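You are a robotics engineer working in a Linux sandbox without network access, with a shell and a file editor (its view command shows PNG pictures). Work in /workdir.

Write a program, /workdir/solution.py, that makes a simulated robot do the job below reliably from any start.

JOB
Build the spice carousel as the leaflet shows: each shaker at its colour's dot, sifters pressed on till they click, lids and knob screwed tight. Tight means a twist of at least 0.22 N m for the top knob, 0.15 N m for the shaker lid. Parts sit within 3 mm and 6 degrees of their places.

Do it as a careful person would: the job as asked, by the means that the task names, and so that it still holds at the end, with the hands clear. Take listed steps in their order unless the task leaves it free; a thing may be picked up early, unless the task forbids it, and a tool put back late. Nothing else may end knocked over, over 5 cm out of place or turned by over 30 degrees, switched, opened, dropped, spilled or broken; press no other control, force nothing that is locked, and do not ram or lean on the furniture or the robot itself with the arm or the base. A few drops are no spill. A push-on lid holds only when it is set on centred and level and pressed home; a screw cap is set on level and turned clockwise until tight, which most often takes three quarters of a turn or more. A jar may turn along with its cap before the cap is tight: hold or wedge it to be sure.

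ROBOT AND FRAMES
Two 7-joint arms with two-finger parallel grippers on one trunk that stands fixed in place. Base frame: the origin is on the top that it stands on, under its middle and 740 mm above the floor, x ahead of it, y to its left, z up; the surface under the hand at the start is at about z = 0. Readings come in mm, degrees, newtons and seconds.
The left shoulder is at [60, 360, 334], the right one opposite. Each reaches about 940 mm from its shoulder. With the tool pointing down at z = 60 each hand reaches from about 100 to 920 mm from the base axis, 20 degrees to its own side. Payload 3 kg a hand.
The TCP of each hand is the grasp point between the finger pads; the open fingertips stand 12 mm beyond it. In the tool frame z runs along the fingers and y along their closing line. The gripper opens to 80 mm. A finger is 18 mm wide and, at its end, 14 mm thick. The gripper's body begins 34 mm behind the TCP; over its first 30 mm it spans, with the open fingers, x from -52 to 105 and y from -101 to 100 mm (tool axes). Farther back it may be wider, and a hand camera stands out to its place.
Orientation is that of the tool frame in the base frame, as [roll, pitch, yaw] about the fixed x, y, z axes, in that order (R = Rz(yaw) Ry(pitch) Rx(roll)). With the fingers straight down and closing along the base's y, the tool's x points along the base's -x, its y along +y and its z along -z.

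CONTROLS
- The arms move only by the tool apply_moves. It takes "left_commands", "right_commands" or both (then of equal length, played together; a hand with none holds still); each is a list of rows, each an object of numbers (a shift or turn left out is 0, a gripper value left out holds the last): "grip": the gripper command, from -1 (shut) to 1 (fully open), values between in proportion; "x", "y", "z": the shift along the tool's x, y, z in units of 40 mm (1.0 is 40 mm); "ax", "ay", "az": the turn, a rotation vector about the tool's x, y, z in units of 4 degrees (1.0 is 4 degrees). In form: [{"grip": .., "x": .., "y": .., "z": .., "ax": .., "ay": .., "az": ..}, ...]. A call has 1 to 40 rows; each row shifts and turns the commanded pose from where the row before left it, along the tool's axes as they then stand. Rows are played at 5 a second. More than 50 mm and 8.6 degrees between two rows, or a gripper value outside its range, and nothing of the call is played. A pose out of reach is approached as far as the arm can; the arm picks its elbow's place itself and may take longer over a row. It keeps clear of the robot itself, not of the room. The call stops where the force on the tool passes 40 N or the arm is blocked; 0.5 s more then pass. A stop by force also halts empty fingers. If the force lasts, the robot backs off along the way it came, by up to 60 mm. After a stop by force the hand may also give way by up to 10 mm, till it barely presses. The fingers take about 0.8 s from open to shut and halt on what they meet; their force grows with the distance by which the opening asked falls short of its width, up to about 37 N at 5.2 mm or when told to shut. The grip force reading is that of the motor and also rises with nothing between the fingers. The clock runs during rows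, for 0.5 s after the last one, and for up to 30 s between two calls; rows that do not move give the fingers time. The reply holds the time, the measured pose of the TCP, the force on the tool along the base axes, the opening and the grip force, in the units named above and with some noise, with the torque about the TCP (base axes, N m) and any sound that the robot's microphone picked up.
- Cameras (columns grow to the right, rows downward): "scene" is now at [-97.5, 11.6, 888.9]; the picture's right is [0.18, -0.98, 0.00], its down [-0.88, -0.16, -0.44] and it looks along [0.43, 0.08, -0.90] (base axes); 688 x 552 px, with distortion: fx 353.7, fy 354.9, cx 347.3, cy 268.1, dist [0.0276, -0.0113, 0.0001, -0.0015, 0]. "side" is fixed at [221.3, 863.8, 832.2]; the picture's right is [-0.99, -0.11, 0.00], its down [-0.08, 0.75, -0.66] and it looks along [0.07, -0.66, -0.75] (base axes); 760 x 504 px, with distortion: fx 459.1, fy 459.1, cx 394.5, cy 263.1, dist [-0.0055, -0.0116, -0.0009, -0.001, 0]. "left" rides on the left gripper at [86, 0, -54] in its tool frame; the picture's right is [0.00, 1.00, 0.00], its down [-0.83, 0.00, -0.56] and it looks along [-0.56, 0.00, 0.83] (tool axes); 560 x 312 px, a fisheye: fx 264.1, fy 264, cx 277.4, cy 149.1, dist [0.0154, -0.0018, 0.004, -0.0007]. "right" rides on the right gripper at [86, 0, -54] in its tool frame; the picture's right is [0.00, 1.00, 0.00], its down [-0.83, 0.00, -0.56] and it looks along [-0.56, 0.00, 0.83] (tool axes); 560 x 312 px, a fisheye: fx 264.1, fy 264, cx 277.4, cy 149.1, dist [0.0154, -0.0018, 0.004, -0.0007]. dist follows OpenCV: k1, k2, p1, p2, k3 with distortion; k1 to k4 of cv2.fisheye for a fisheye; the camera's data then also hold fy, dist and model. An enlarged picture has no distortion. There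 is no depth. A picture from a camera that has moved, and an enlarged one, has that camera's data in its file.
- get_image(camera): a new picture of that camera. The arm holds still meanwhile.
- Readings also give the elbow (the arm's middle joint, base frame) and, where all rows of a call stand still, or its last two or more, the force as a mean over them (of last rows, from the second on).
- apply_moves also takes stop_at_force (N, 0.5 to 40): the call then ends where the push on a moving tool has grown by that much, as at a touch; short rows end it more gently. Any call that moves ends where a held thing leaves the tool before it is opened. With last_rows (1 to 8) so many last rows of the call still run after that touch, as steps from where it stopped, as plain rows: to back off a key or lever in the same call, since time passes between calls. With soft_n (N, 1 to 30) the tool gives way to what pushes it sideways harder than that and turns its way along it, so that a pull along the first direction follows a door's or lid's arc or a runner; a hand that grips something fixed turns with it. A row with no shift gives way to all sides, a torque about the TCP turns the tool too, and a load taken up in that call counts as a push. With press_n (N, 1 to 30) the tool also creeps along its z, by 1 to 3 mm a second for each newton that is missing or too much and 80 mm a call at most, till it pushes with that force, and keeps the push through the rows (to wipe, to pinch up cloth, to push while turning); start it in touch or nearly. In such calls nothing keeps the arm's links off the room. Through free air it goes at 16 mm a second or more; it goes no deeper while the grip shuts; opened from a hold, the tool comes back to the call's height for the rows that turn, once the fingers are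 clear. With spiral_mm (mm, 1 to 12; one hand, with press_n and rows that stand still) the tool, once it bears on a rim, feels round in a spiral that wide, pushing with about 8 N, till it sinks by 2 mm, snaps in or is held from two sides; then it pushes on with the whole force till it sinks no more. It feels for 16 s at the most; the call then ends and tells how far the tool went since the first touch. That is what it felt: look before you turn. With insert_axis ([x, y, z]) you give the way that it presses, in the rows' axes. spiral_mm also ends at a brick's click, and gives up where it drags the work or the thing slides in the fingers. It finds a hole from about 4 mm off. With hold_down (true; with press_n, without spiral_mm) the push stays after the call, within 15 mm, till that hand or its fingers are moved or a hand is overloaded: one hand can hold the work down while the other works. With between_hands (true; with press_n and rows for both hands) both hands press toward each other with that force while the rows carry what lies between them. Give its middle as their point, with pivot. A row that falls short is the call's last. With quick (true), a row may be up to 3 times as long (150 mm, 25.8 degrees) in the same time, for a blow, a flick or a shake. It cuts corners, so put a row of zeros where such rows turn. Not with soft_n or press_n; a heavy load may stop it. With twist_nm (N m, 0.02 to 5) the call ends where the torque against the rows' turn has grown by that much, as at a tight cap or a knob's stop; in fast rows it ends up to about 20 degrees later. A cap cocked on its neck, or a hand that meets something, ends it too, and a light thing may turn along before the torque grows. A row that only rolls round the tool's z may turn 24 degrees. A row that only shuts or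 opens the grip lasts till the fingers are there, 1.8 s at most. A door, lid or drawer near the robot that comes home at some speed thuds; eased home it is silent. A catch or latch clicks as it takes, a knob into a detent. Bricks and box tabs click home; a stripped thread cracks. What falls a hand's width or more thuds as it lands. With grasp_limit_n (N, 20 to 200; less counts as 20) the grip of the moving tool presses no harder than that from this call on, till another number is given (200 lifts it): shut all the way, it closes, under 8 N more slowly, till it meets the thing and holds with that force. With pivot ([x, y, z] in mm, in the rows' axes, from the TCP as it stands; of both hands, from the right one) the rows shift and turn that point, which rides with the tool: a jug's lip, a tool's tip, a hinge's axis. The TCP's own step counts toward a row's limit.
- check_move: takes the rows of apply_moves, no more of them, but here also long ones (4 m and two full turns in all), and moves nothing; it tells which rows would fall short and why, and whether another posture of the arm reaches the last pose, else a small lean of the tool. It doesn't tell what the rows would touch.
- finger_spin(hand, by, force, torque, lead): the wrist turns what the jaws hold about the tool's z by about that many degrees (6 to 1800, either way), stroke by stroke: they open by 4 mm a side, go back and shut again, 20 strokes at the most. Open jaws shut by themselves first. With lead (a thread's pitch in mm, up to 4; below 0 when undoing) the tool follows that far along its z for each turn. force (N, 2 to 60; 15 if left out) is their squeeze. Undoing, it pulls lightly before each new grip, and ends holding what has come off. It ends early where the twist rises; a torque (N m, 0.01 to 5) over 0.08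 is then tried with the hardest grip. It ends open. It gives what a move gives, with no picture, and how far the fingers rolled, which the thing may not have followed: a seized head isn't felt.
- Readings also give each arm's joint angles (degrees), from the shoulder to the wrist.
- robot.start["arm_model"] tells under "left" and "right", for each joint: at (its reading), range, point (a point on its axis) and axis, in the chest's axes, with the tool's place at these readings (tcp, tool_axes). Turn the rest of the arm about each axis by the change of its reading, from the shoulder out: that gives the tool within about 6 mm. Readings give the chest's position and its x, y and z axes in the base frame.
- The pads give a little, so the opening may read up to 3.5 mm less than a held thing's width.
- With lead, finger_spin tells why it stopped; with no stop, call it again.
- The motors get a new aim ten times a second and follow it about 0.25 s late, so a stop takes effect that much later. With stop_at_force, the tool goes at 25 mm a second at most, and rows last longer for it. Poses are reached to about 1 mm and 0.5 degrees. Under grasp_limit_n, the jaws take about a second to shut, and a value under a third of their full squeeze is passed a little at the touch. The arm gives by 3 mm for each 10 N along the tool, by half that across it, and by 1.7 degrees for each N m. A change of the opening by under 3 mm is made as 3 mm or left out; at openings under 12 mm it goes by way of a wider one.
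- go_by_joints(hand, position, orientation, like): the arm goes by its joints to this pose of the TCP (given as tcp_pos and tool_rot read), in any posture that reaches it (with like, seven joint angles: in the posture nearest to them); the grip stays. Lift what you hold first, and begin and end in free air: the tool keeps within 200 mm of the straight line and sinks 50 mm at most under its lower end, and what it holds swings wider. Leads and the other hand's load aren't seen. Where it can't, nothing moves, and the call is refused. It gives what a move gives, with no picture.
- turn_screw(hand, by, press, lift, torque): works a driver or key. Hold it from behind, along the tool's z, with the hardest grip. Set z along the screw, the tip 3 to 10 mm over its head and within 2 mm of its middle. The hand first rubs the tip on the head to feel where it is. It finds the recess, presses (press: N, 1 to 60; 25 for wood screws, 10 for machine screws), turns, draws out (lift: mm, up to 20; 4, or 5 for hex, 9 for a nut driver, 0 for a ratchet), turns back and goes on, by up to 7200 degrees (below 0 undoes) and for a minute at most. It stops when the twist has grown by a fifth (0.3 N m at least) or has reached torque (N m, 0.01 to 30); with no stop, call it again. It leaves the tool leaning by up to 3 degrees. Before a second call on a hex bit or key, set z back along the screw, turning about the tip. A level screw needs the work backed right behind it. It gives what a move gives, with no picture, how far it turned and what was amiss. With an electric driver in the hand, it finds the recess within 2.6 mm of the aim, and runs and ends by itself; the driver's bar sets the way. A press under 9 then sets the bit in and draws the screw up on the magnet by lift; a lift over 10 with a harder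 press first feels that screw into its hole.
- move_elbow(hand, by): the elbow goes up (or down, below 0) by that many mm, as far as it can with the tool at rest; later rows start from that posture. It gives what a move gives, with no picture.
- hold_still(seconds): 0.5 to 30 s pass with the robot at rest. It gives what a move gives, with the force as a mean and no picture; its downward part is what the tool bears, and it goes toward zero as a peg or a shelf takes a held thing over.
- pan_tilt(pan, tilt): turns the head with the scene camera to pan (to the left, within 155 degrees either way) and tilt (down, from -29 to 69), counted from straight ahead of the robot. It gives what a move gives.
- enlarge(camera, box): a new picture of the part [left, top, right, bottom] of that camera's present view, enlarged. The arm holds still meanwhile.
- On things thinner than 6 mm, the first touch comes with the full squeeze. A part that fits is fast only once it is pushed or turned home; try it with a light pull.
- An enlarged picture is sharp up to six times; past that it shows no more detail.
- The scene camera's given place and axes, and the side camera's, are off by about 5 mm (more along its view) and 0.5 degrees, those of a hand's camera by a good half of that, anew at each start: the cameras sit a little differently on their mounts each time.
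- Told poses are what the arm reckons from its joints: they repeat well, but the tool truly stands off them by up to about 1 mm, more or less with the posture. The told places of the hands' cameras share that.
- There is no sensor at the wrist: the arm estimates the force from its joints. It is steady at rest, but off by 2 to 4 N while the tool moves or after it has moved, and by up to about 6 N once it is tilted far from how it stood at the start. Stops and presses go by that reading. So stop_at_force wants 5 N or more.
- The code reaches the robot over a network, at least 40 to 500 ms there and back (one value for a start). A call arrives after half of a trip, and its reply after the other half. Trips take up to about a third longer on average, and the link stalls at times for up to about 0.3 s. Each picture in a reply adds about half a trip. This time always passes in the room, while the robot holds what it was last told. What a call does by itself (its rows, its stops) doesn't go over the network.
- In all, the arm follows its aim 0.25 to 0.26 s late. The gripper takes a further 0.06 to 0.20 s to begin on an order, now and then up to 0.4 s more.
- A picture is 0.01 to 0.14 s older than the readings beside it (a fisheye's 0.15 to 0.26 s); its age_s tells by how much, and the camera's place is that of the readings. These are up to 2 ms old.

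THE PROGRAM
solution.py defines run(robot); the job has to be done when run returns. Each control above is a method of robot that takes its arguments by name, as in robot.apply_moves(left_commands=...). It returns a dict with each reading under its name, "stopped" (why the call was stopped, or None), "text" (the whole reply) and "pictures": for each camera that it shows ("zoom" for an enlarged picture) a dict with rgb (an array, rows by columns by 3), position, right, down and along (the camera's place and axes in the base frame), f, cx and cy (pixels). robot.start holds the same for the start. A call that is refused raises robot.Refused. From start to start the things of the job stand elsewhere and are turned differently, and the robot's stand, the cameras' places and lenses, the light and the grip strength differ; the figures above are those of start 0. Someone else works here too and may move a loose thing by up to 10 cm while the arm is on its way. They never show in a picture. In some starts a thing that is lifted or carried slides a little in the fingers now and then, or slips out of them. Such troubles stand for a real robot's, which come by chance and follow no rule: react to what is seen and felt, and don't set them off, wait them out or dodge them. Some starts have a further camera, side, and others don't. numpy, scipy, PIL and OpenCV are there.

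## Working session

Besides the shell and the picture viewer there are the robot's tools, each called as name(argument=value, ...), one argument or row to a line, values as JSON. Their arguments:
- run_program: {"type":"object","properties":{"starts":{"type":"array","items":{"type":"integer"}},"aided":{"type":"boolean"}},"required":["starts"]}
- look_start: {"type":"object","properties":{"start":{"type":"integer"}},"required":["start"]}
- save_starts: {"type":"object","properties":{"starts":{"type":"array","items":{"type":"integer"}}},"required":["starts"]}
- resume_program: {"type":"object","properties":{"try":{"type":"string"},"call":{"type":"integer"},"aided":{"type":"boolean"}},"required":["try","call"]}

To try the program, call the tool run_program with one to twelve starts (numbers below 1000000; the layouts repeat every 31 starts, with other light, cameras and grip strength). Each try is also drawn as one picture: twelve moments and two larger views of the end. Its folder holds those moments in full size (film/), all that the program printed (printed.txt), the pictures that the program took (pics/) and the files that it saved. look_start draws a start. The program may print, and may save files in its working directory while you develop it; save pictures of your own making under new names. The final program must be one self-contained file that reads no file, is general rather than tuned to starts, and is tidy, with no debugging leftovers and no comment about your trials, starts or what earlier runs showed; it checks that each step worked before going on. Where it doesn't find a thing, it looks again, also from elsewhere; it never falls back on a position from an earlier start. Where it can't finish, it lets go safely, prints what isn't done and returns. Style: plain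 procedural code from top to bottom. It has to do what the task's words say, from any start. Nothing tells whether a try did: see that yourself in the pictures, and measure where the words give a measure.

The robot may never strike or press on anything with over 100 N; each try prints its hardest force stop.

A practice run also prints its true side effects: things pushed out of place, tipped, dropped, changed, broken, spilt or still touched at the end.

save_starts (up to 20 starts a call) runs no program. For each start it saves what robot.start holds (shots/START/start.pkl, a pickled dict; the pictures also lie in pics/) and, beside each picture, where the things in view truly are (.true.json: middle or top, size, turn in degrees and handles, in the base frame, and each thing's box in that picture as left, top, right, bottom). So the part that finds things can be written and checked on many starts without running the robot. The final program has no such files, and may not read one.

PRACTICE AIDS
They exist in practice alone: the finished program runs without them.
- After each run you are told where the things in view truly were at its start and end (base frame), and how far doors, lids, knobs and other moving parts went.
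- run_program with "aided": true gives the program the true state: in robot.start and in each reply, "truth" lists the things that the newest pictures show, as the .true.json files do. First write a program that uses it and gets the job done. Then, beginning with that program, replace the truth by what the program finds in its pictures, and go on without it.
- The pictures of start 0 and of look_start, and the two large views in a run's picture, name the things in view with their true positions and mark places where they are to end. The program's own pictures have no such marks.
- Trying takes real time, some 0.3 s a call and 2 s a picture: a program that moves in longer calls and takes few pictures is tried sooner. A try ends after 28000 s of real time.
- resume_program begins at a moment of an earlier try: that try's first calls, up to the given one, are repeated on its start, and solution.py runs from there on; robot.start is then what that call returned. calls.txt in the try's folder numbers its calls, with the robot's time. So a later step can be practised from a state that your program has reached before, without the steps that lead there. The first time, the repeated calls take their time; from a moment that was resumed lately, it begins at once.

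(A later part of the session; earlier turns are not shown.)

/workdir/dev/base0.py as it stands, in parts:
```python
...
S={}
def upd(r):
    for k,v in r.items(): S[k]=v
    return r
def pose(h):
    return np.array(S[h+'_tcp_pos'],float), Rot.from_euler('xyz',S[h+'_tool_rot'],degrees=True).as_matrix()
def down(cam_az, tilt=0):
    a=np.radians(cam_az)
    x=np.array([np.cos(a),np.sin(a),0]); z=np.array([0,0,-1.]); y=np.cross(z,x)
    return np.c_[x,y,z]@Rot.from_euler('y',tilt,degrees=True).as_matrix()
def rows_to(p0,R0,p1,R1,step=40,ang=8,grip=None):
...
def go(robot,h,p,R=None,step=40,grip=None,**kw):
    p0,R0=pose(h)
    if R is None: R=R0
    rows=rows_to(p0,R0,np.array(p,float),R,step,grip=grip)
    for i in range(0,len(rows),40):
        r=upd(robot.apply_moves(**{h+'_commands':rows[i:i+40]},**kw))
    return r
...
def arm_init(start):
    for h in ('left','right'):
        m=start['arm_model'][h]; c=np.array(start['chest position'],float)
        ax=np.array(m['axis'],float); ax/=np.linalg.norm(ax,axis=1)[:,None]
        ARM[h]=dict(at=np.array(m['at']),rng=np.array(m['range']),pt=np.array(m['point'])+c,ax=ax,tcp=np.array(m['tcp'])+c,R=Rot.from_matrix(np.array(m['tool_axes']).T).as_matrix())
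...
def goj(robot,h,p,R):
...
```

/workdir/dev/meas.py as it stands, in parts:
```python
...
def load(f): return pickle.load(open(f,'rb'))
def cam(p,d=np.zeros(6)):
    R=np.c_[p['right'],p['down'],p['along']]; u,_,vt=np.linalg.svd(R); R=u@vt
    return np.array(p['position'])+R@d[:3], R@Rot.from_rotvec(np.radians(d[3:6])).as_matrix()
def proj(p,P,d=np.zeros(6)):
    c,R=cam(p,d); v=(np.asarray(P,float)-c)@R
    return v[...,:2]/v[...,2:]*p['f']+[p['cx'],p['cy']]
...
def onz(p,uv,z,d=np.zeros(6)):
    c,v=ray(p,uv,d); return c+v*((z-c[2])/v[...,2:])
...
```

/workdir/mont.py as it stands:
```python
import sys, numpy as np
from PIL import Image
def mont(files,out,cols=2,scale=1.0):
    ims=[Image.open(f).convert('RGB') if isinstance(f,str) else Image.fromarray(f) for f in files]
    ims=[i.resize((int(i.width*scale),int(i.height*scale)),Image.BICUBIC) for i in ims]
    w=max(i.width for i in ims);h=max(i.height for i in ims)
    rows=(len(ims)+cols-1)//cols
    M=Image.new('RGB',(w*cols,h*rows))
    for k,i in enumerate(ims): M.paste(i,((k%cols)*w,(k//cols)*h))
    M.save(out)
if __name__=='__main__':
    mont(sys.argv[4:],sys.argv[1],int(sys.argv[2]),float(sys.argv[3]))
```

```bash
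cd /workdir; cat >> dev/meas.py <<'EOF'
DR=np.array([0.21,0.45,-0.06,0.23,-0.16,0.07])
def grads(p,s=1.0):
    g=np.sqrt(p['rgb'].astype(np.float32)+4); g=cv2.GaussianBlur(g,(0,0),s)
    return cv2.Sobel(g,-1,1,0)/8,cv2.Sobel(g,-1,0,1)/8
def edge_score(p,G,P,T,d,sat=0.15):
    uv=proj(p,P,d); t=proj(p,P+0.01*T,d)-uv; t/=np.linalg.norm(t,axis=-1,keepdims=True)+1e-12
    sh=uv.shape[:-1]; m=uv.reshape(-1,sh[-1],2).astype(np.float32)
    gx=cv2.remap(G[0],m[...,0],m[...,1],cv2.INTER_LINEAR); gy=cv2.remap(G[1],m[...,0],m[...,1],cv2.INTER_LINEAR)
    t=t.reshape(m.shape)
    n=np.linalg.norm(gx*t[...,1:]-gy*t[...,:1],axis=-1); a=np.linalg.norm(gx*t[...,:1]+gy*t[...,1:],axis=-1)
    return np.log1p(np.maximum(n-a,0)/sat).reshape(sh)
def circ(C,r,z,n=120):
    a=np.arange(n)*2*np.pi/n; r=np.asarray(r,float)[...,None]; z=np.asarray(z,float)[...,None]
    P=np.stack(np.broadcast_arrays(C[0]+r*np.cos(a),C[1]+r*np.sin(a),z+0*a),-1)
    return P,np.broadcast_to(np.stack([-np.sin(a),np.cos(a),0*a],-1),P.shape)
def rzmap(ps,C,rs,zs,d):
    R,Z=np.meshgrid(rs,zs); tot=0
    for p in ps:
        G=grads(p); out=np.zeros(R.shape)
        for i in range(len(zs)):
            P,T=circ(C,R[i],Z[i]); out[i]=edge_score(p,G,P,T,d).mean(-1)
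        tot=tot+out
    return tot/len(ps)
def peaks(M,rs,zs,n=10):
    mx=ndi.maximum_filter(M,7); i,j=np.nonzero(M==mx); o=np.argsort(-M[i,j])[:n]
    return [(round(float(rs[j[k]]),2),round(float(zs[i[k]]),2),round(float(M[i[k],j[k]]),2)) for k in o]
def fitcirc(ps,x0,d):
    from scipy.optimize import minimize
    x=np.array(x0,float)
    for s in (4,2,1):
        Gs=[grads(p,s) for p in ps]
        f=lambda x:-sum(edge_score(p,G,*circ(x[:2],x[2],x[3]),d).mean() for p,G in zip(ps,Gs))
        x=minimize(f,x,method='Nelder-Mead',options=dict(initial_simplex=x+np.vstack([np.zeros(4),0.1*s*np.eye(4)]),xatol=0.01,fatol=1e-4)).x
    return x
def overlay(p,curves,d,scale=1.5):
    im=cv2.resize(p['rgb'],None,fx=scale,fy=scale,interpolation=cv2.INTER_CUBIC)
    for P in curves:
        for u in (proj(p,P,d).reshape(-1,2)+0.5)*scale-0.5: cv2.circle(im,(int(u[0]*16),int(u[1]*16)),12,(0,255,0),-1,cv2.LINE_AA,4)
    return im
EOF
python3 - <<'EOF'
exec(open('dev/meas.py').read())
import sys; sys.path.insert(0,'.')
from mont import mont
A='runs/004_start0/';B='runs/005_start0/'
sets={'sifter':([B+f'c{k}_s.pkl' for k in (0,1,4,5,6,7,8,9,10,11)]+[B+'o_sifA.pkl'],[287,149.1,17,10],(13,20),(-2,12)),
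'jar':([B+f'o_jar{k}.pkl' for k in 'ABCDE'],[498,112,13,83],(11,21),(58,86)),
'lid':([A+'o_lid.pkl'],[310,-28,21,24.5],(19,24),(-2,27)),
'lid2':([B+'o_lidA.pkl',B+'o_lidB.pkl'],[331,72,21,24.5],(19,24),(-2,27)),
'sleeve':([A+'o_sleeve.pkl',B+'o_sleeveA.pkl'],[317,208,12,60],(4,15),(56,63)),
}
for n,(fs,x0,rr,zz) in sets.items():
    ps=[load(f) for f in fs]
    x=fitcirc(ps,x0,DR); print(n,x)
    rs=np.arange(*rr,0.1); zs=np.arange(*zz,0.1)
    print(peaks(rzmap(ps,x[:2],rs,zs,DR),rs,zs,12))
EOF
```

```text
sifter [287.02 149.09  17.95   8.62]
[(17.9, 8.6, 2.14), (16.8, 10.0, 1.46), (18.1, 1.7, 1.1), (18.7, 0.9, 0.81), (19.8, 5.4, 0.68), (19.2, -1.7, 0.64), (13.0, -0.3, 0.39), (14.5, 2.4, 0.38), (15.1, 3.4, 0.37), (15.8, 0.0, 0.37), (15.9, 2.1, 0.34), (14.0, 4.9, 0.31)]
jar [498.46 112.26  12.55  83.13]
[(12.5, 83.1, 2.54), (14.9, 82.3, 1.49), (17.9, 74.7, 1.48), (18.0, 63.4, 1.38), (14.2, 83.2, 1.18), (16.8, 75.8, 1.18), (17.7, 76.3, 1.15), (12.5, 77.6, 1.08), (14.8, 84.1, 0.89), (15.1, 76.6, 0.87), (18.2, 70.4, 0.87), (15.0, 75.8, 0.86)]
lid [310.11 -28.23  21.6   24.29]
[(21.6, 24.3, 2.22), (20.5, 25.8, 1.73), (21.3, 1.2, 1.22), (21.8, 19.6, 0.39), (21.6, 6.9, 0.37), (21.9, 8.0, 0.36), (21.8, 17.9, 0.35), (21.9, 14.3, 0.35), (21.8, 16.1, 0.35), (21.9, 11.4, 0.33), (22.0, 9.4, 0.33), (21.8, 9.9, 0.33)]
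lid2 [331.1   71.68  21.44  24.61]
[(21.4, 24.6, 1.72), (20.6, 24.4, 1.23), (22.6, 20.3, 0.76), (21.1, -0.4, 0.75), (22.4, 18.1, 0.68), (20.0, -1.1, 0.59), (19.2, -1.6, 0.59), (21.1, 18.8, 0.59), (21.5, 5.6, 0.58), (21.0, 17.6, 0.56), (21.3, 3.5, 0.56), (23.1, 25.7, 0.55)]
sleeve [317.11 207.66  12.86  59.15]
[(12.9, 59.2, 2.24), (5.5, 59.2, 1.68), (6.3, 60.0, 1.61), (12.1, 59.9, 1.45), (13.0, 56.5, 1.36), (6.3, 58.6, 1.09), (5.5, 60.6, 0.97), (6.3, 62.9, 0.88), (6.0, 56.0, 0.69), (9.0, 61.8, 0.6), (4.0, 60.1, 0.5), (9.3, 56.7, 0.47)]
```

```bash
cd /workdir; python3 - <<'EOF'
exec(open('dev/meas.py').read())
import sys; sys.path.insert(0,'.')
from mont import mont
A='runs/004_start0/';B='runs/005_start0/'
def side(p,C,half,z0,z1,d,res=None,az=None,off=0):
    c,_=cam(p,d); v=np.array([c[0]-C[0],c[1]-C[1],0]); v/=np.linalg.norm(v)
    if az is not None: v=np.array([np.cos(np.radians(az)),np.sin(np.radians(az)),0])
    u=np.array([-v[1],v[0],0]); res=res or 640/(z1-z0)
    s=np.arange(-half,half,1/res); z=np.arange(z1,z0,-1/res)
    P=np.array([C[0],C[1],0])+off*v+s[None,:,None]*u+z[:,None,None]*np.array([0,0,1.])
    uv=proj(p,P,d).astype(np.float32); im=cv2.remap(p['rgb'],uv[...,0],uv[...,1],cv2.INTER_CUBIC)
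    step=5 if z1-z0<100 else 10
    if z1-z0<40: step=2
    for zz in range(int(np.ceil(z0/step))*step,int(z1),step):
        y=int(round((z1-zz)*res)); cv2.line(im,(0,y),(im.shape[1],y),(0,255,0),1) if 0 else None
        cv2.line(im,(0,y),(25,y),(0,255,0),1); cv2.putText(im,str(zz),(26,y+4),0,0.4,(0,255,0))
        for ss in range(-int(half//step)*step,int(half),step): cv2.circle(im,(int(round((ss+half)*res)),y),1,(0,255,0) if ss else (255,0,255),-1)
    return im
ims=[side(load(A+'o_tip.pkl'),[227,332],12,135,162,DR),side(load(B+'o_tipB.pkl'),[227,332],12,135,162,DR),
 side(load(B+'o_jarA.pkl'),[498.46,112.26],35,-5,85,DR,az=233,off=22),side(load(A+'o_foot.pkl'),[227,332],70,-5,60,DR,off=64,res=5),
 side(load(A+'o_knob.pkl'),[431,285],25,-5,34,DR),side(load(A+'o_ring.pkl'),[164,153],30,-15,24,DR,res=11)]
mont(ims,'v/a.png',3)
for n,f,x0,rr,zz in [('knob',A+'o_knob.pkl',[431,285,16,23],(13,19),(-2,27)),('ring',A+'o_ring.pkl',[164,153,25,9],(4,27),(-2,12)),('foot',A+'o_foot.pkl',[227,332,63,10],(60,66),(-2,16))]:
    ps=[load(f)]; x=fitcirc(ps,x0,DR); print(n,x)
    rs=np.arange(*rr,0.1); zs=np.arange(*zz,0.1)
    print(peaks(rzmap(ps,x0[:2],rs,zs,DR),rs,zs,8))
EOF
```

```text
knob [430.88 284.08  16.9   23.69]
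[(17.0, 23.0, 1.41), (15.7, 24.2, 1.21), (17.4, 1.3, 0.8), (17.2, 0.4, 0.78), (16.3, -0.5, 0.74), (15.0, -2.0, 0.73), (18.8, 21.7, 0.26), (17.4, 3.7, 0.24)]
ring [163.93 151.88  25.81   9.05]
[(5.2, 8.1, 1.78), (6.1, 8.9, 1.45), (4.3, 6.8, 1.32), (26.2, 8.2, 1.26), (4.0, 9.7, 1.18), (25.0, 9.0, 1.17), (4.8, 10.4, 0.9), (25.3, 0.1, 0.8)]
foot [227.88 333.08  63.25  12.31]
[(63.4, 12.9, 1.57), (61.2, 15.2, 1.45), (64.5, 4.5, 0.91), (65.9, 6.3, 0.86), (65.9, 3.7, 0.79), (64.5, 1.7, 0.79)]
```

View /workdir/v/a.png

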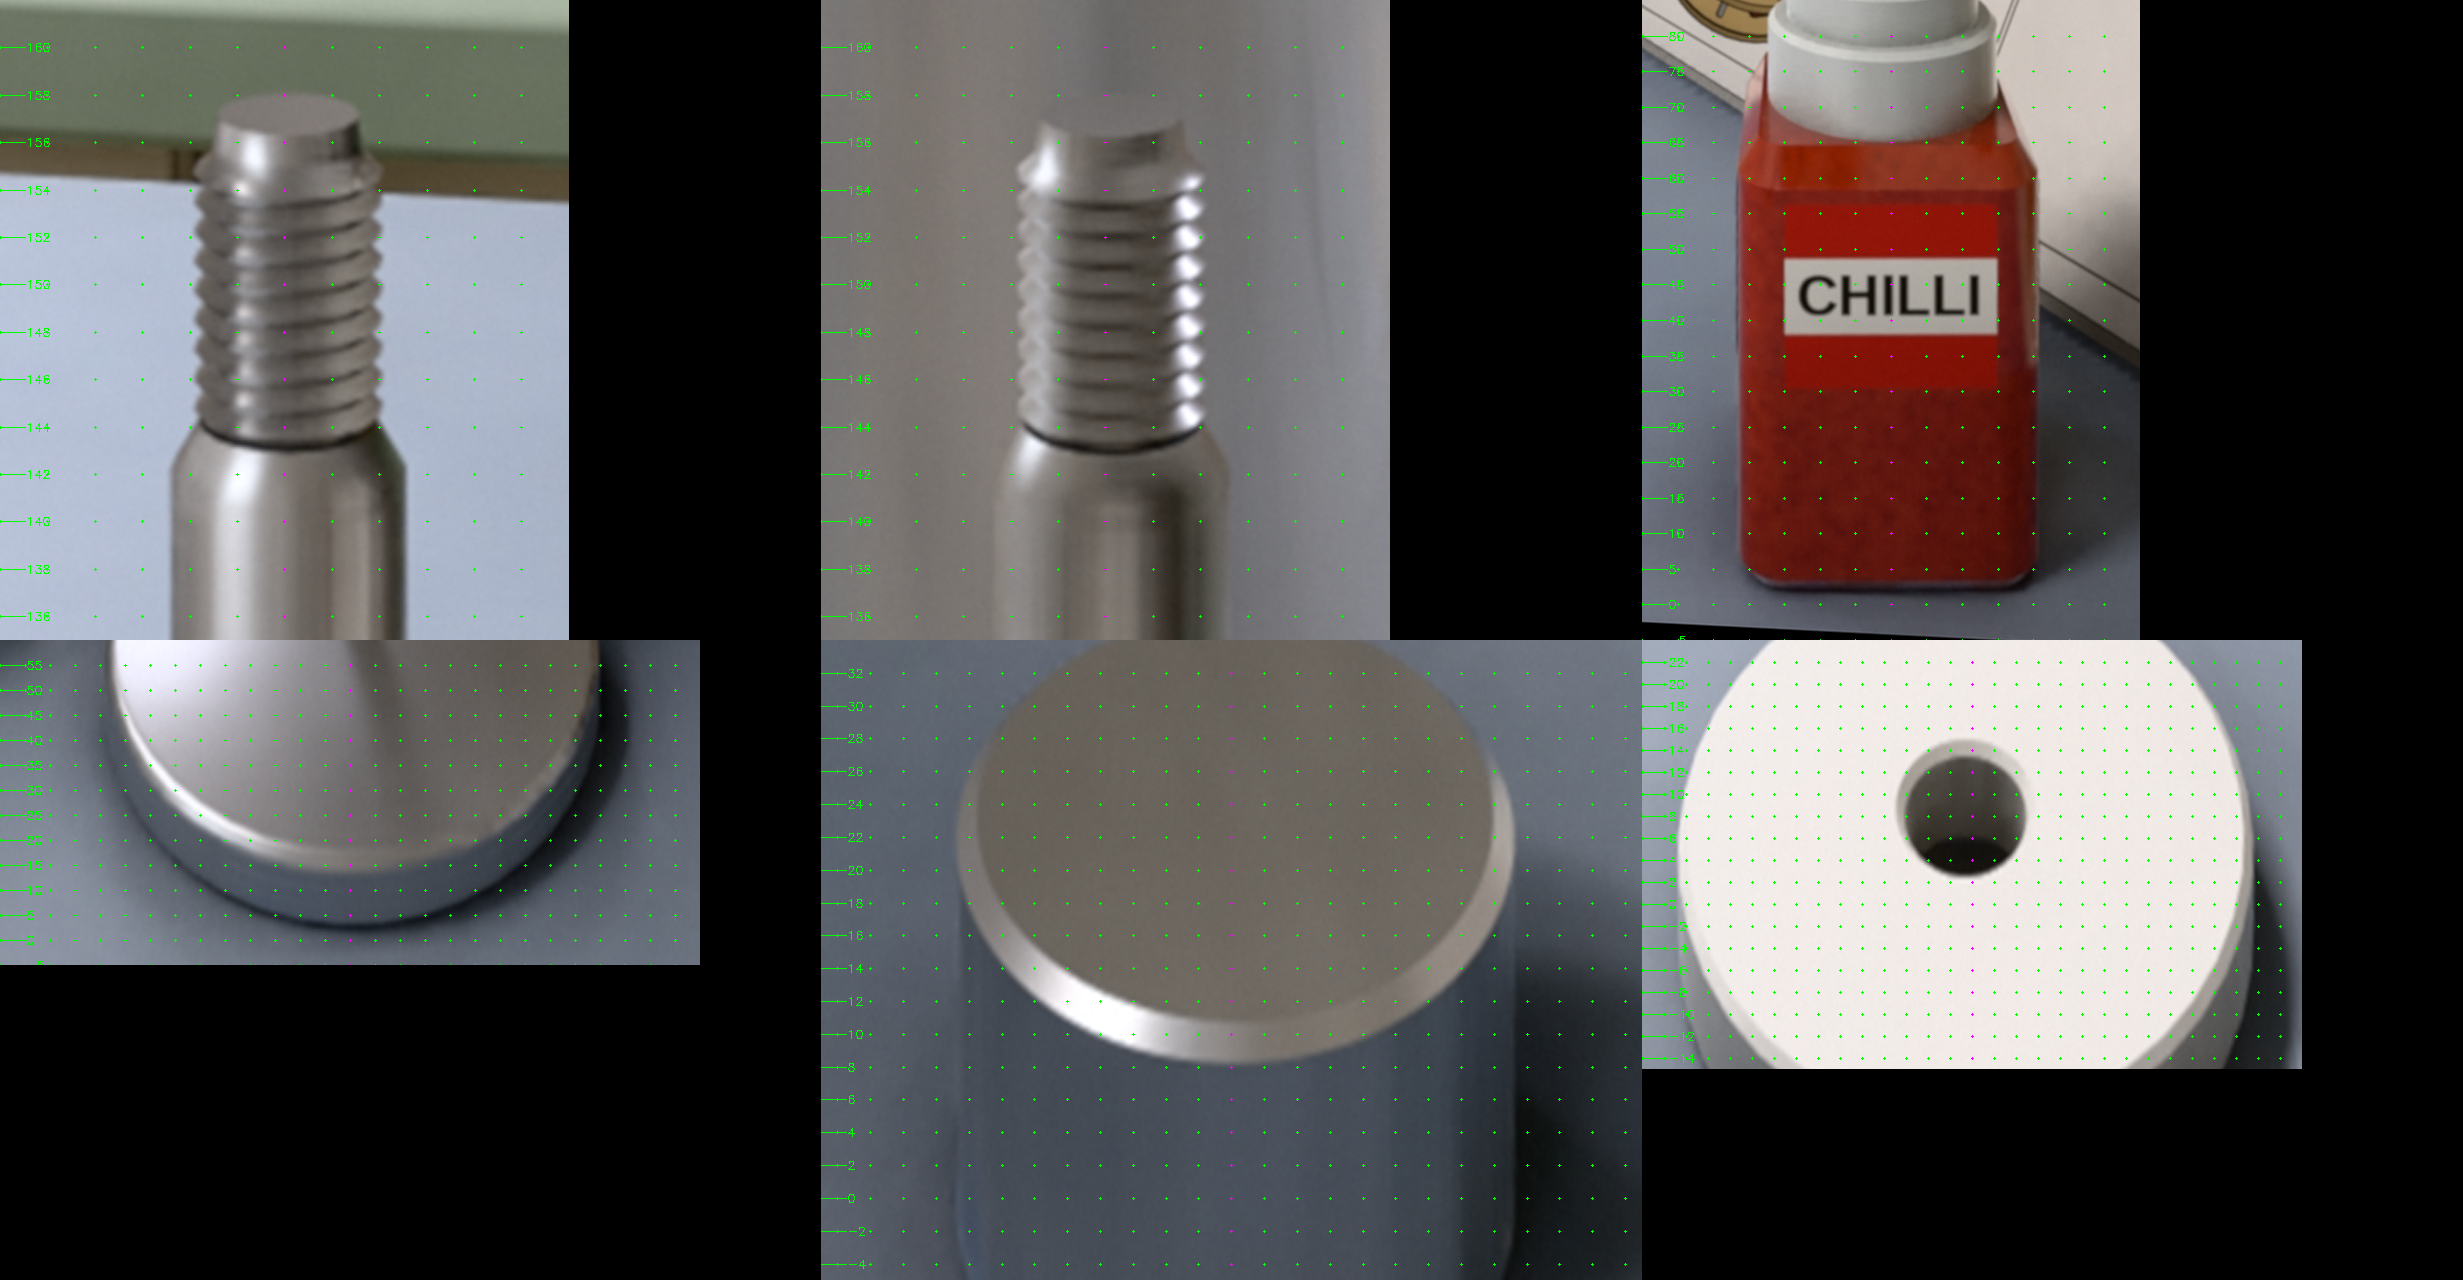

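```bash
cd /workdir; python3 - <<'EOF'
exec(open('dev/meas.py').read())
import sys; sys.path.insert(0,'.')
from mont import mont
A='runs/004_start0/';B='runs/005_start0/'
ps=[load(B+f'r{k}.pkl') for k in (0,1,2,3,4,6)]+[load(A+'r2.pkl')]
obs=[]
for p in ps:
    hsv=cv2.cvtColor(cv2.GaussianBlur(p['rgb'],(0,0),1),cv2.COLOR_RGB2HSV).astype(int)
    rgb=cv2.GaussianBlur(p['rgb'],(0,0),1).astype(float)
    o={}
    for n,m in [('g',(rgb[...,1]>1.15*rgb[...,0])&(rgb[...,1]>1.5*rgb[...,2])),('r',(rgb[...,0]>2.2*rgb[...,1]))]:
        lab,k=ndi.label(m)
        best=None
        for i in range(1,k+1):
            c=np.array(ndi.center_of_mass(m,lab,i))[::-1]; W=onz(p,c,28)
            if abs(np.hypot(*(W[:2]-[448,515]))-98)<8 and (lab==i).sum()>40: best=c
        o[n]=best
    obs.append(o)
def res(x):
    r=[]
    for p,o in zip(ps,obs):
        for n,C in (('g',x[6:9]),('r',np.r_[x[9:11],x[8]])):
            if o[n] is not None: r+=list((proj(p,C,x[:6])-o[n])/p['f']*np.linalg.norm(C-p['position']))
    return np.r_[r,x[:3]*0.05,x[3:6]*0.5]
g=onz(ps[0],obs[0]['g'],28); r=onz(ps[0],obs[0]['r'],28)
s=least_squares(res,np.r_[np.zeros(6),g,r[:2]],loss='soft_l1',f_scale=0.3); print(s.x,s.fun)
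DL=s.x[:6]; zt=s.x[8]
print(np.linalg.norm(s.x[6:8]-s.x[9:11])/2/np.sin(np.radians(72)))
x=fitcirc(ps,[448,515,107.5,zt],DL); print(x); C=x[:2]
print('green angle',np.degrees(np.arctan2(*(s.x[6:8]-C)[::-1])),np.linalg.norm(s.x[6:8]-C),'red',np.degrees(np.arctan2(*(s.x[9:11]-C)[::-1])),np.linalg.norm(s.x[9:11]-C))
rs=np.arange(104,111,0.1); zs=np.arange(-2,34,0.2); print(peaks(rzmap(ps,C,rs,zs,DL),rs,zs,8))
ph=[load(B+f'r{k}_h.pkl') for k in (0,1,2,3,4,6)]+[load(A+'r2_h.pkl')]
rs=np.arange(4,17,0.1); zs=np.arange(56,66,0.1); print(peaks(rzmap(ph,C,rs,zs,DL),rs,zs,8))
a=np.arctan2(*(s.x[6:8]-C)[::-1])
ims=[]
for k in range(5):
    b=a+k*2*np.pi/5; e=np.array([np.cos(b),np.sin(b),0]); t=np.array([-e[1],e[0],0])
    R_,T_=np.meshgrid(np.arange(30,112,1/8),np.arange(32,-32,-1/8))
    P=np.r_[C,zt]+R_[...,None]*e+T_[...,None]*t
    acc=0
    for p in ps[:1]:
        uv=proj(p,P,DL).astype(np.float32); im=cv2.remap(p['rgb'],uv[...,0],uv[...,1],cv2.INTER_CUBIC)
    for rr in range(30,112,5):
        cv2.putText(im,str(rr),(int((rr-30)*8)-8,12),0,0.35,(0,0,255))
        for tt in range(-30,31,5): cv2.circle(im,(int((rr-30)*8),int((32-tt)*8)),1,(0,0,255),-1)
    ims.append(im)
mont(ims+[load(A+'r2.pkl')['rgb']],'v/a.png',3)
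print(repr(DL))
EOF
```

```text
[ -0.71   0.1    2.67   0.     0.18   0.03 398.35 600.03  30.18 537.75 475.11] [ 0.07  0.08  0.16  0.08 -0.08 -0.37 -0.02 -0.41 -0.08 -0.16 -0.01 -0.06 -0.05 -0.01  0.04  0.07  0.05  0.13 -0.11 -0.07 -0.1   0.11  0.03  0.15 -0.08  0.18  0.22  0.01
 -0.04  0.01  0.13  0.    0.09  0.02]
98.40591411422437
[447.65 514.96 107.69  29.72]
green angle 120.093800615915 98.32068948543022 red -23.85883538335004 98.51758025504655
[(107.7, 29.8, 2.12), (108.1, 5.2, 0.85), (107.5, 0.4, 0.84), (108.8, 10.0, 0.72), (108.9, 15.6, 0.63), (110.3, 3.6, 0.58), (109.5, 3.0, 0.58), (104.6, -2.0, 0.49)]
[(5.5, 61.5, 2.15), (6.3, 62.3, 1.61), (14.1, 62.2, 1.19), (14.9, 61.3, 1.14), (4.0, 58.8, 0.98), (4.5, 64.5, 0.63), (15.1, 57.9, 0.5), (15.2, 56.4, 0.46)]
array([-0.71,  0.1 ,  2.67,  0.  ,  0.18,  0.03])
```

View /workdir/v/a.png

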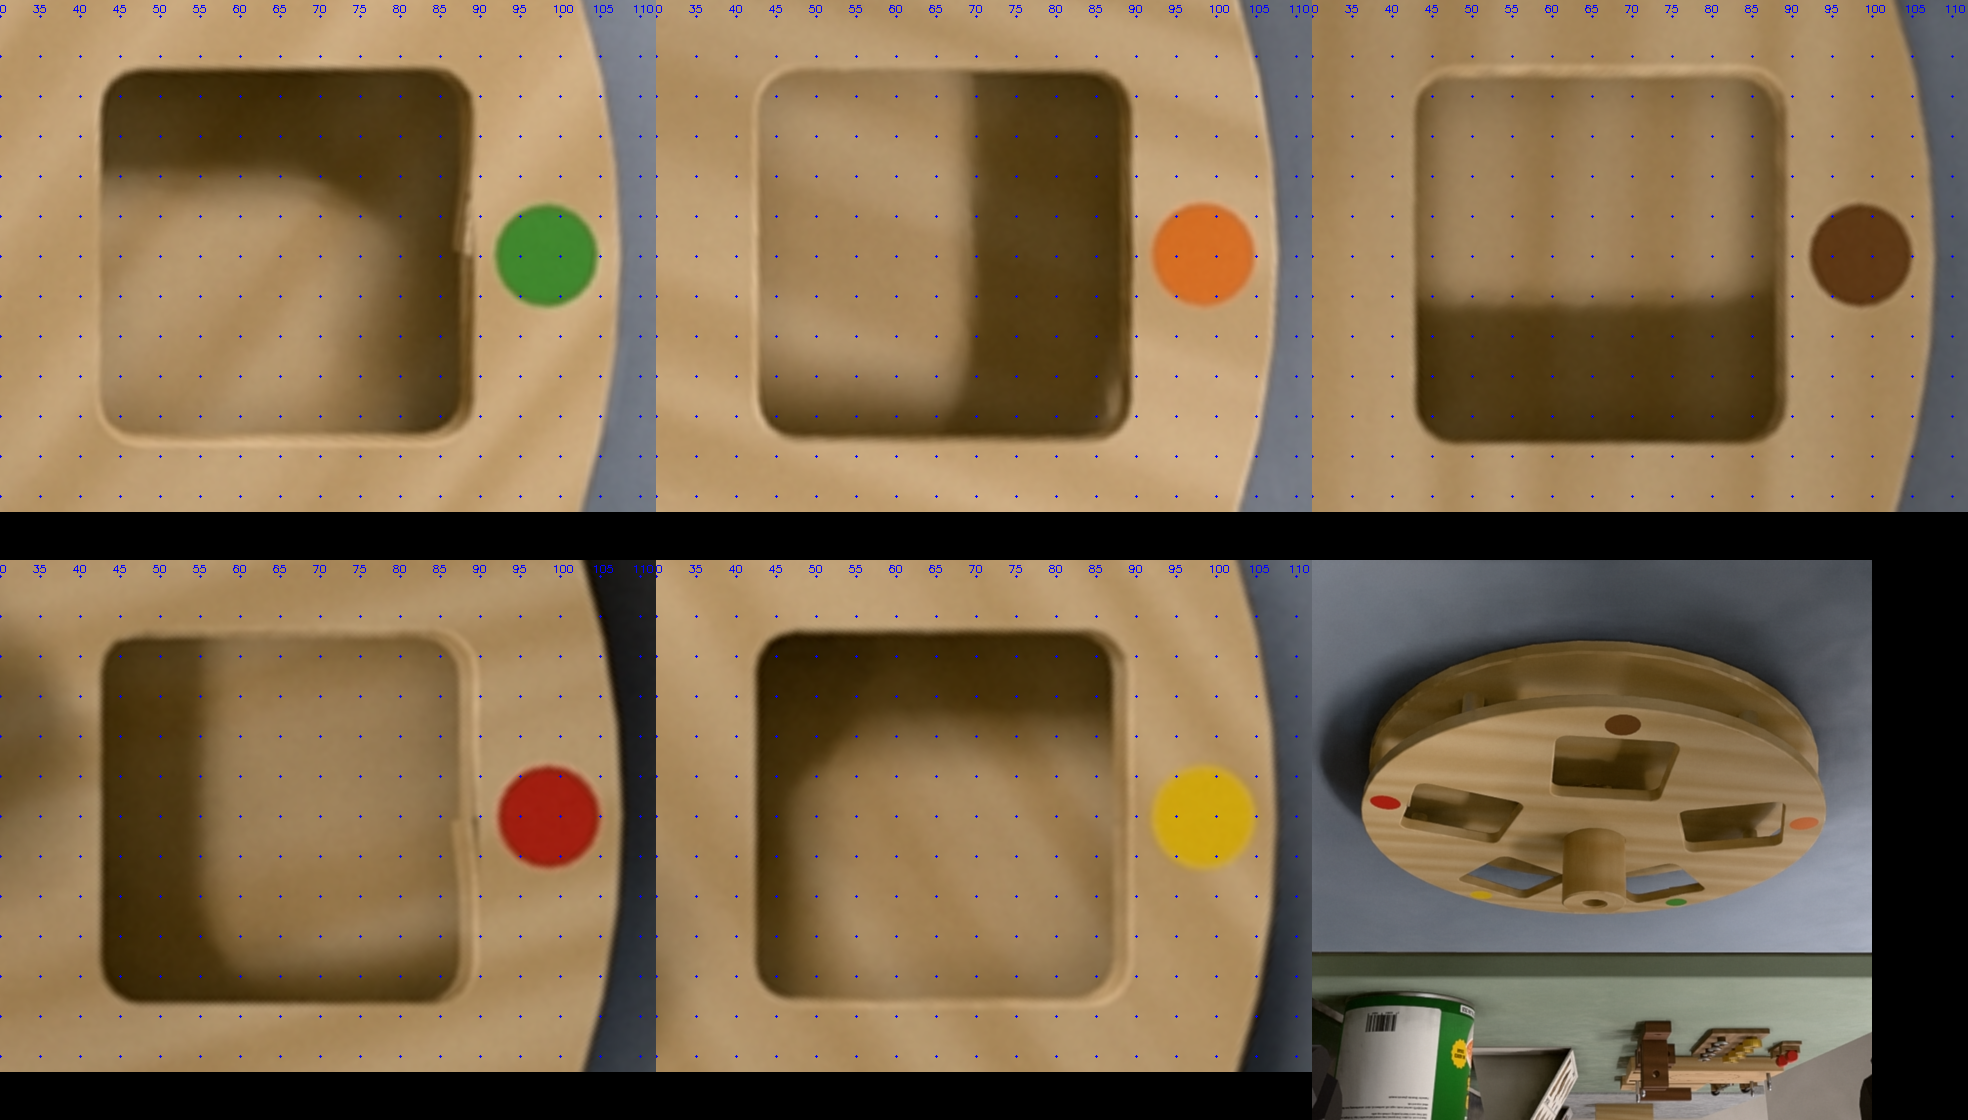

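```bash
cd /workdir; echo "DL=np.array([-0.71,  0.1 ,  2.67,  0.  ,  0.18,  0.03])" >> dev/meas.py; python3 - <<'EOF'
exec(open('dev/meas.py').read())
import sys; sys.path.insert(0,'.')
from mont import mont
A='runs/004_start0/'
def plane(p,fix,val,ur,zr,res=5):
    t,R=p['other']
    U,Z=np.meshgrid(np.arange(*ur,1/res),np.arange(*zr,1/res))
    L=np.stack([U,0*U+val,Z],-1) if fix=='y' else np.stack([0*U+val,U,Z],-1)
    uv=proj(p,t+L@R.T,DL).astype(np.float32); im=cv2.remap(p['rgb'],uv[...,0],uv[...,1],cv2.INTER_CUBIC)
    im=(255*(im/255.)**0.6).astype(np.uint8)
    for u in range(ur[0],ur[1],10):
        cv2.putText(im,str(u),(int((u-ur[0])*res)-8,12),0,0.35,(0,255,0))
        for z in range(zr[0],zr[1],10):
            cv2.circle(im,(int((u-ur[0])*res),int((z-zr[0])*res)),1,(0,255,0),-1); cv2.putText(im,str(z),(2,int((z-zr[0])*res)+4),0,0.35,(0,255,0))
    return im
g0,g1,g2,g3=[load(A+f'g{k}.pkl') for k in range(4)]
for p in (g0,g1,g2): t,R=p['other']; print(R.T@(p['position']-t))
ims=[plane(g0,'y',17,(-70,120),(-150,30)),plane(g2,'x',-52,(-70,120),(-150,30)),plane(g3,'x',-9,(-80,80),(-60,30),6),plane(g1,'x',0,(-120,120),(-170,30),4)]
mont(ims,'v/a.png',2)
EOF
```

```text
[  0.6 258.  -73.3]
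[198.53  -0.1  -72.25]
[-198.47    0.61  -73.15]
```

View /workdir/v/a.png

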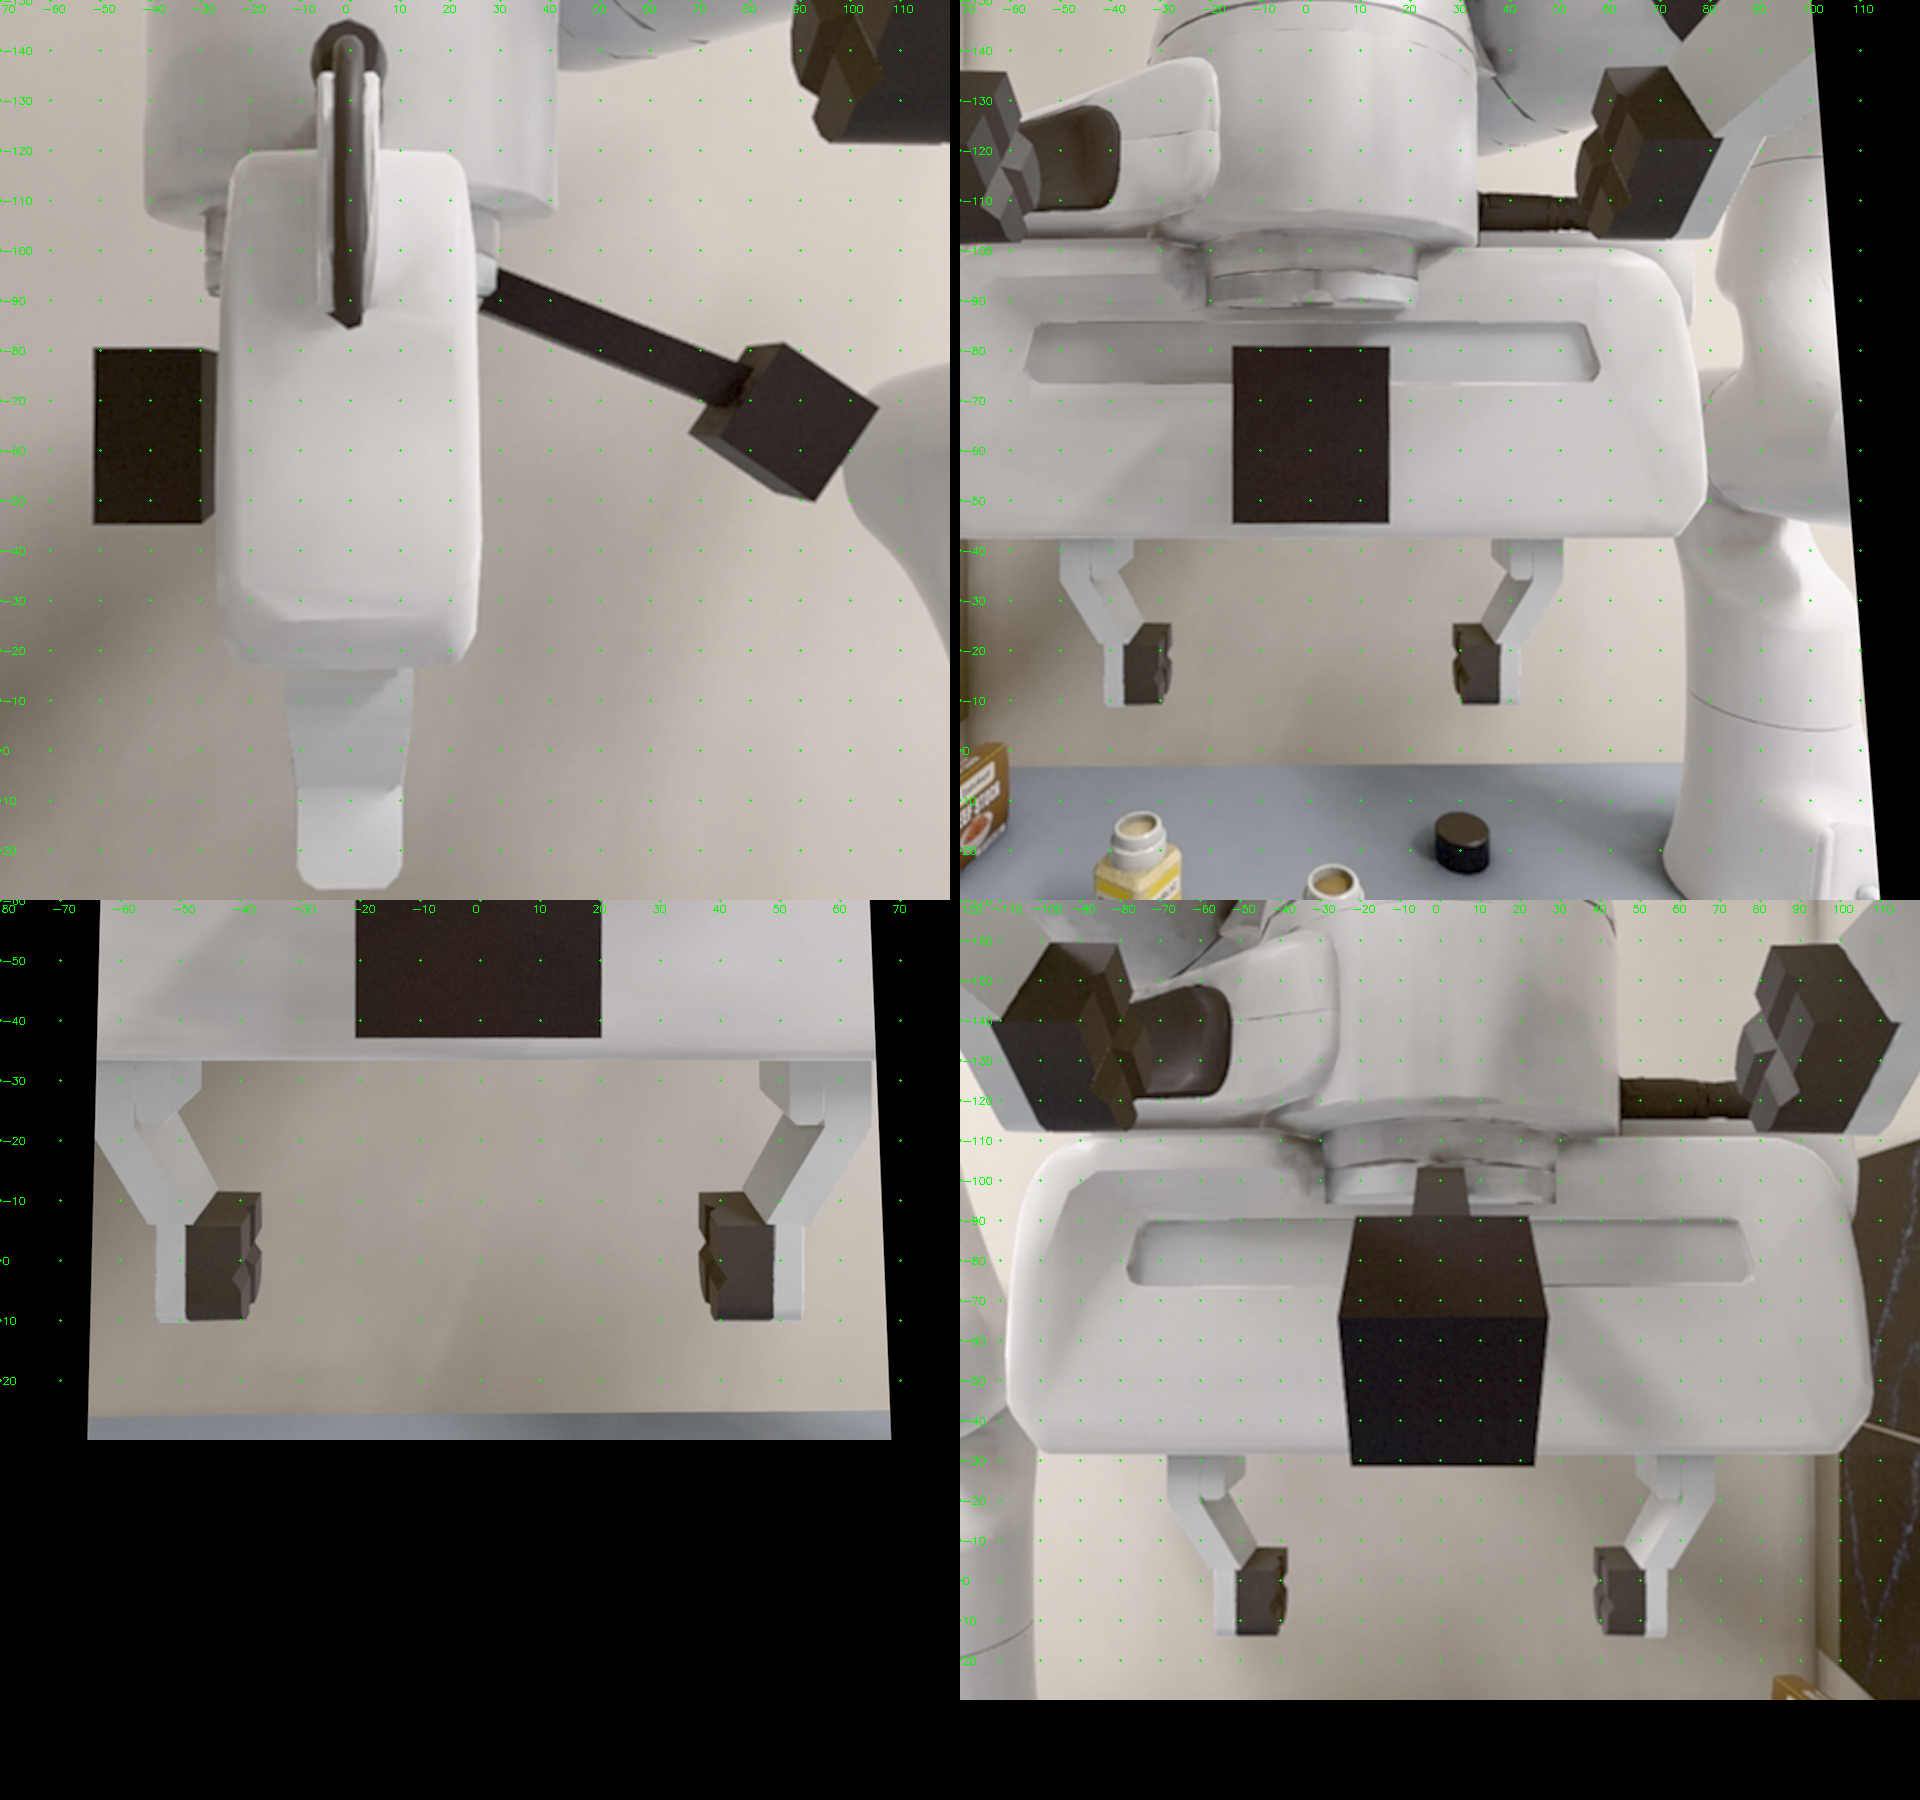

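```bash
cd /workdir; cat dev/base0.py > solution.py; cat >> solution.py <<'EOF'
def run(robot):
    upd(robot.start); arm_init(robot.start)
    np.set_printoptions(precision=2,suppress=True)
    go(robot,'left',[500,400,330],down(180))
    goj(robot,'left',[450,600,330],down(210))
    h='right'
    p=np.array([400,200,260.]); R=down(240,-15)
    goj(robot,h,p,R)
    rng=np.random.default_rng(0)
    cur=[p,R]
    def mv(p1,R1=None,step=40,rest=0,tag='',**kw):
        R1=cur[1] if R1 is None else R1
        rows=rows_to(cur[0],cur[1],p1,R1,step)+[{'x':0.0}]*rest
        upd(robot.apply_moves(right_commands=rows,**kw)); cur[:]=[p1,R1]
        pm,Rm=pose(h); print(tag,S['time_s'],'e',pm-p1,np.degrees(Rot.from_matrix(Rm@R1.T).as_rotvec()),'F',S[h+'_wrist_force'],'M',S[h+'_moment'],S['stopped'])
    for k in range(12): mv(p+rng.uniform(-40,40,3),tag='big')
    for k in range(8): mv(p+rng.uniform(-40,40,3),rest=4,tag='bigrest')
    for k in range(8): mv(p+rng.uniform(-20,20,3),step=5,rest=2,tag='slow')
    for k in range(8): mv(cur[0]+[0.25,0,0],rest=1,tag='tiny')
    for k in range(8): mv(cur[0]+[0,-0.25,0],rest=1,tag='tinyy')
    for k in range(6):
        mv(p+rng.uniform(-20,20,3),tag='over')
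        mv(cur[0]-[0,0,20],step=5,tag='  down')
        mv(cur[0]-[0,0,5],step=2,tag='  down')
        mv(cur[0]-[0,0,5],step=2,tag='  down',stop_at_force=6)
    for k in range(3):
        mv(cur[0],down(280,-15),tag='yaw'); mv(cur[0],down(240,-15),tag='yaw');mv(cur[0],down(200,-15),tag='yaw'); mv(cur[0],down(240,-15),tag='yaw')
EOF
```

```text
(no output)
```

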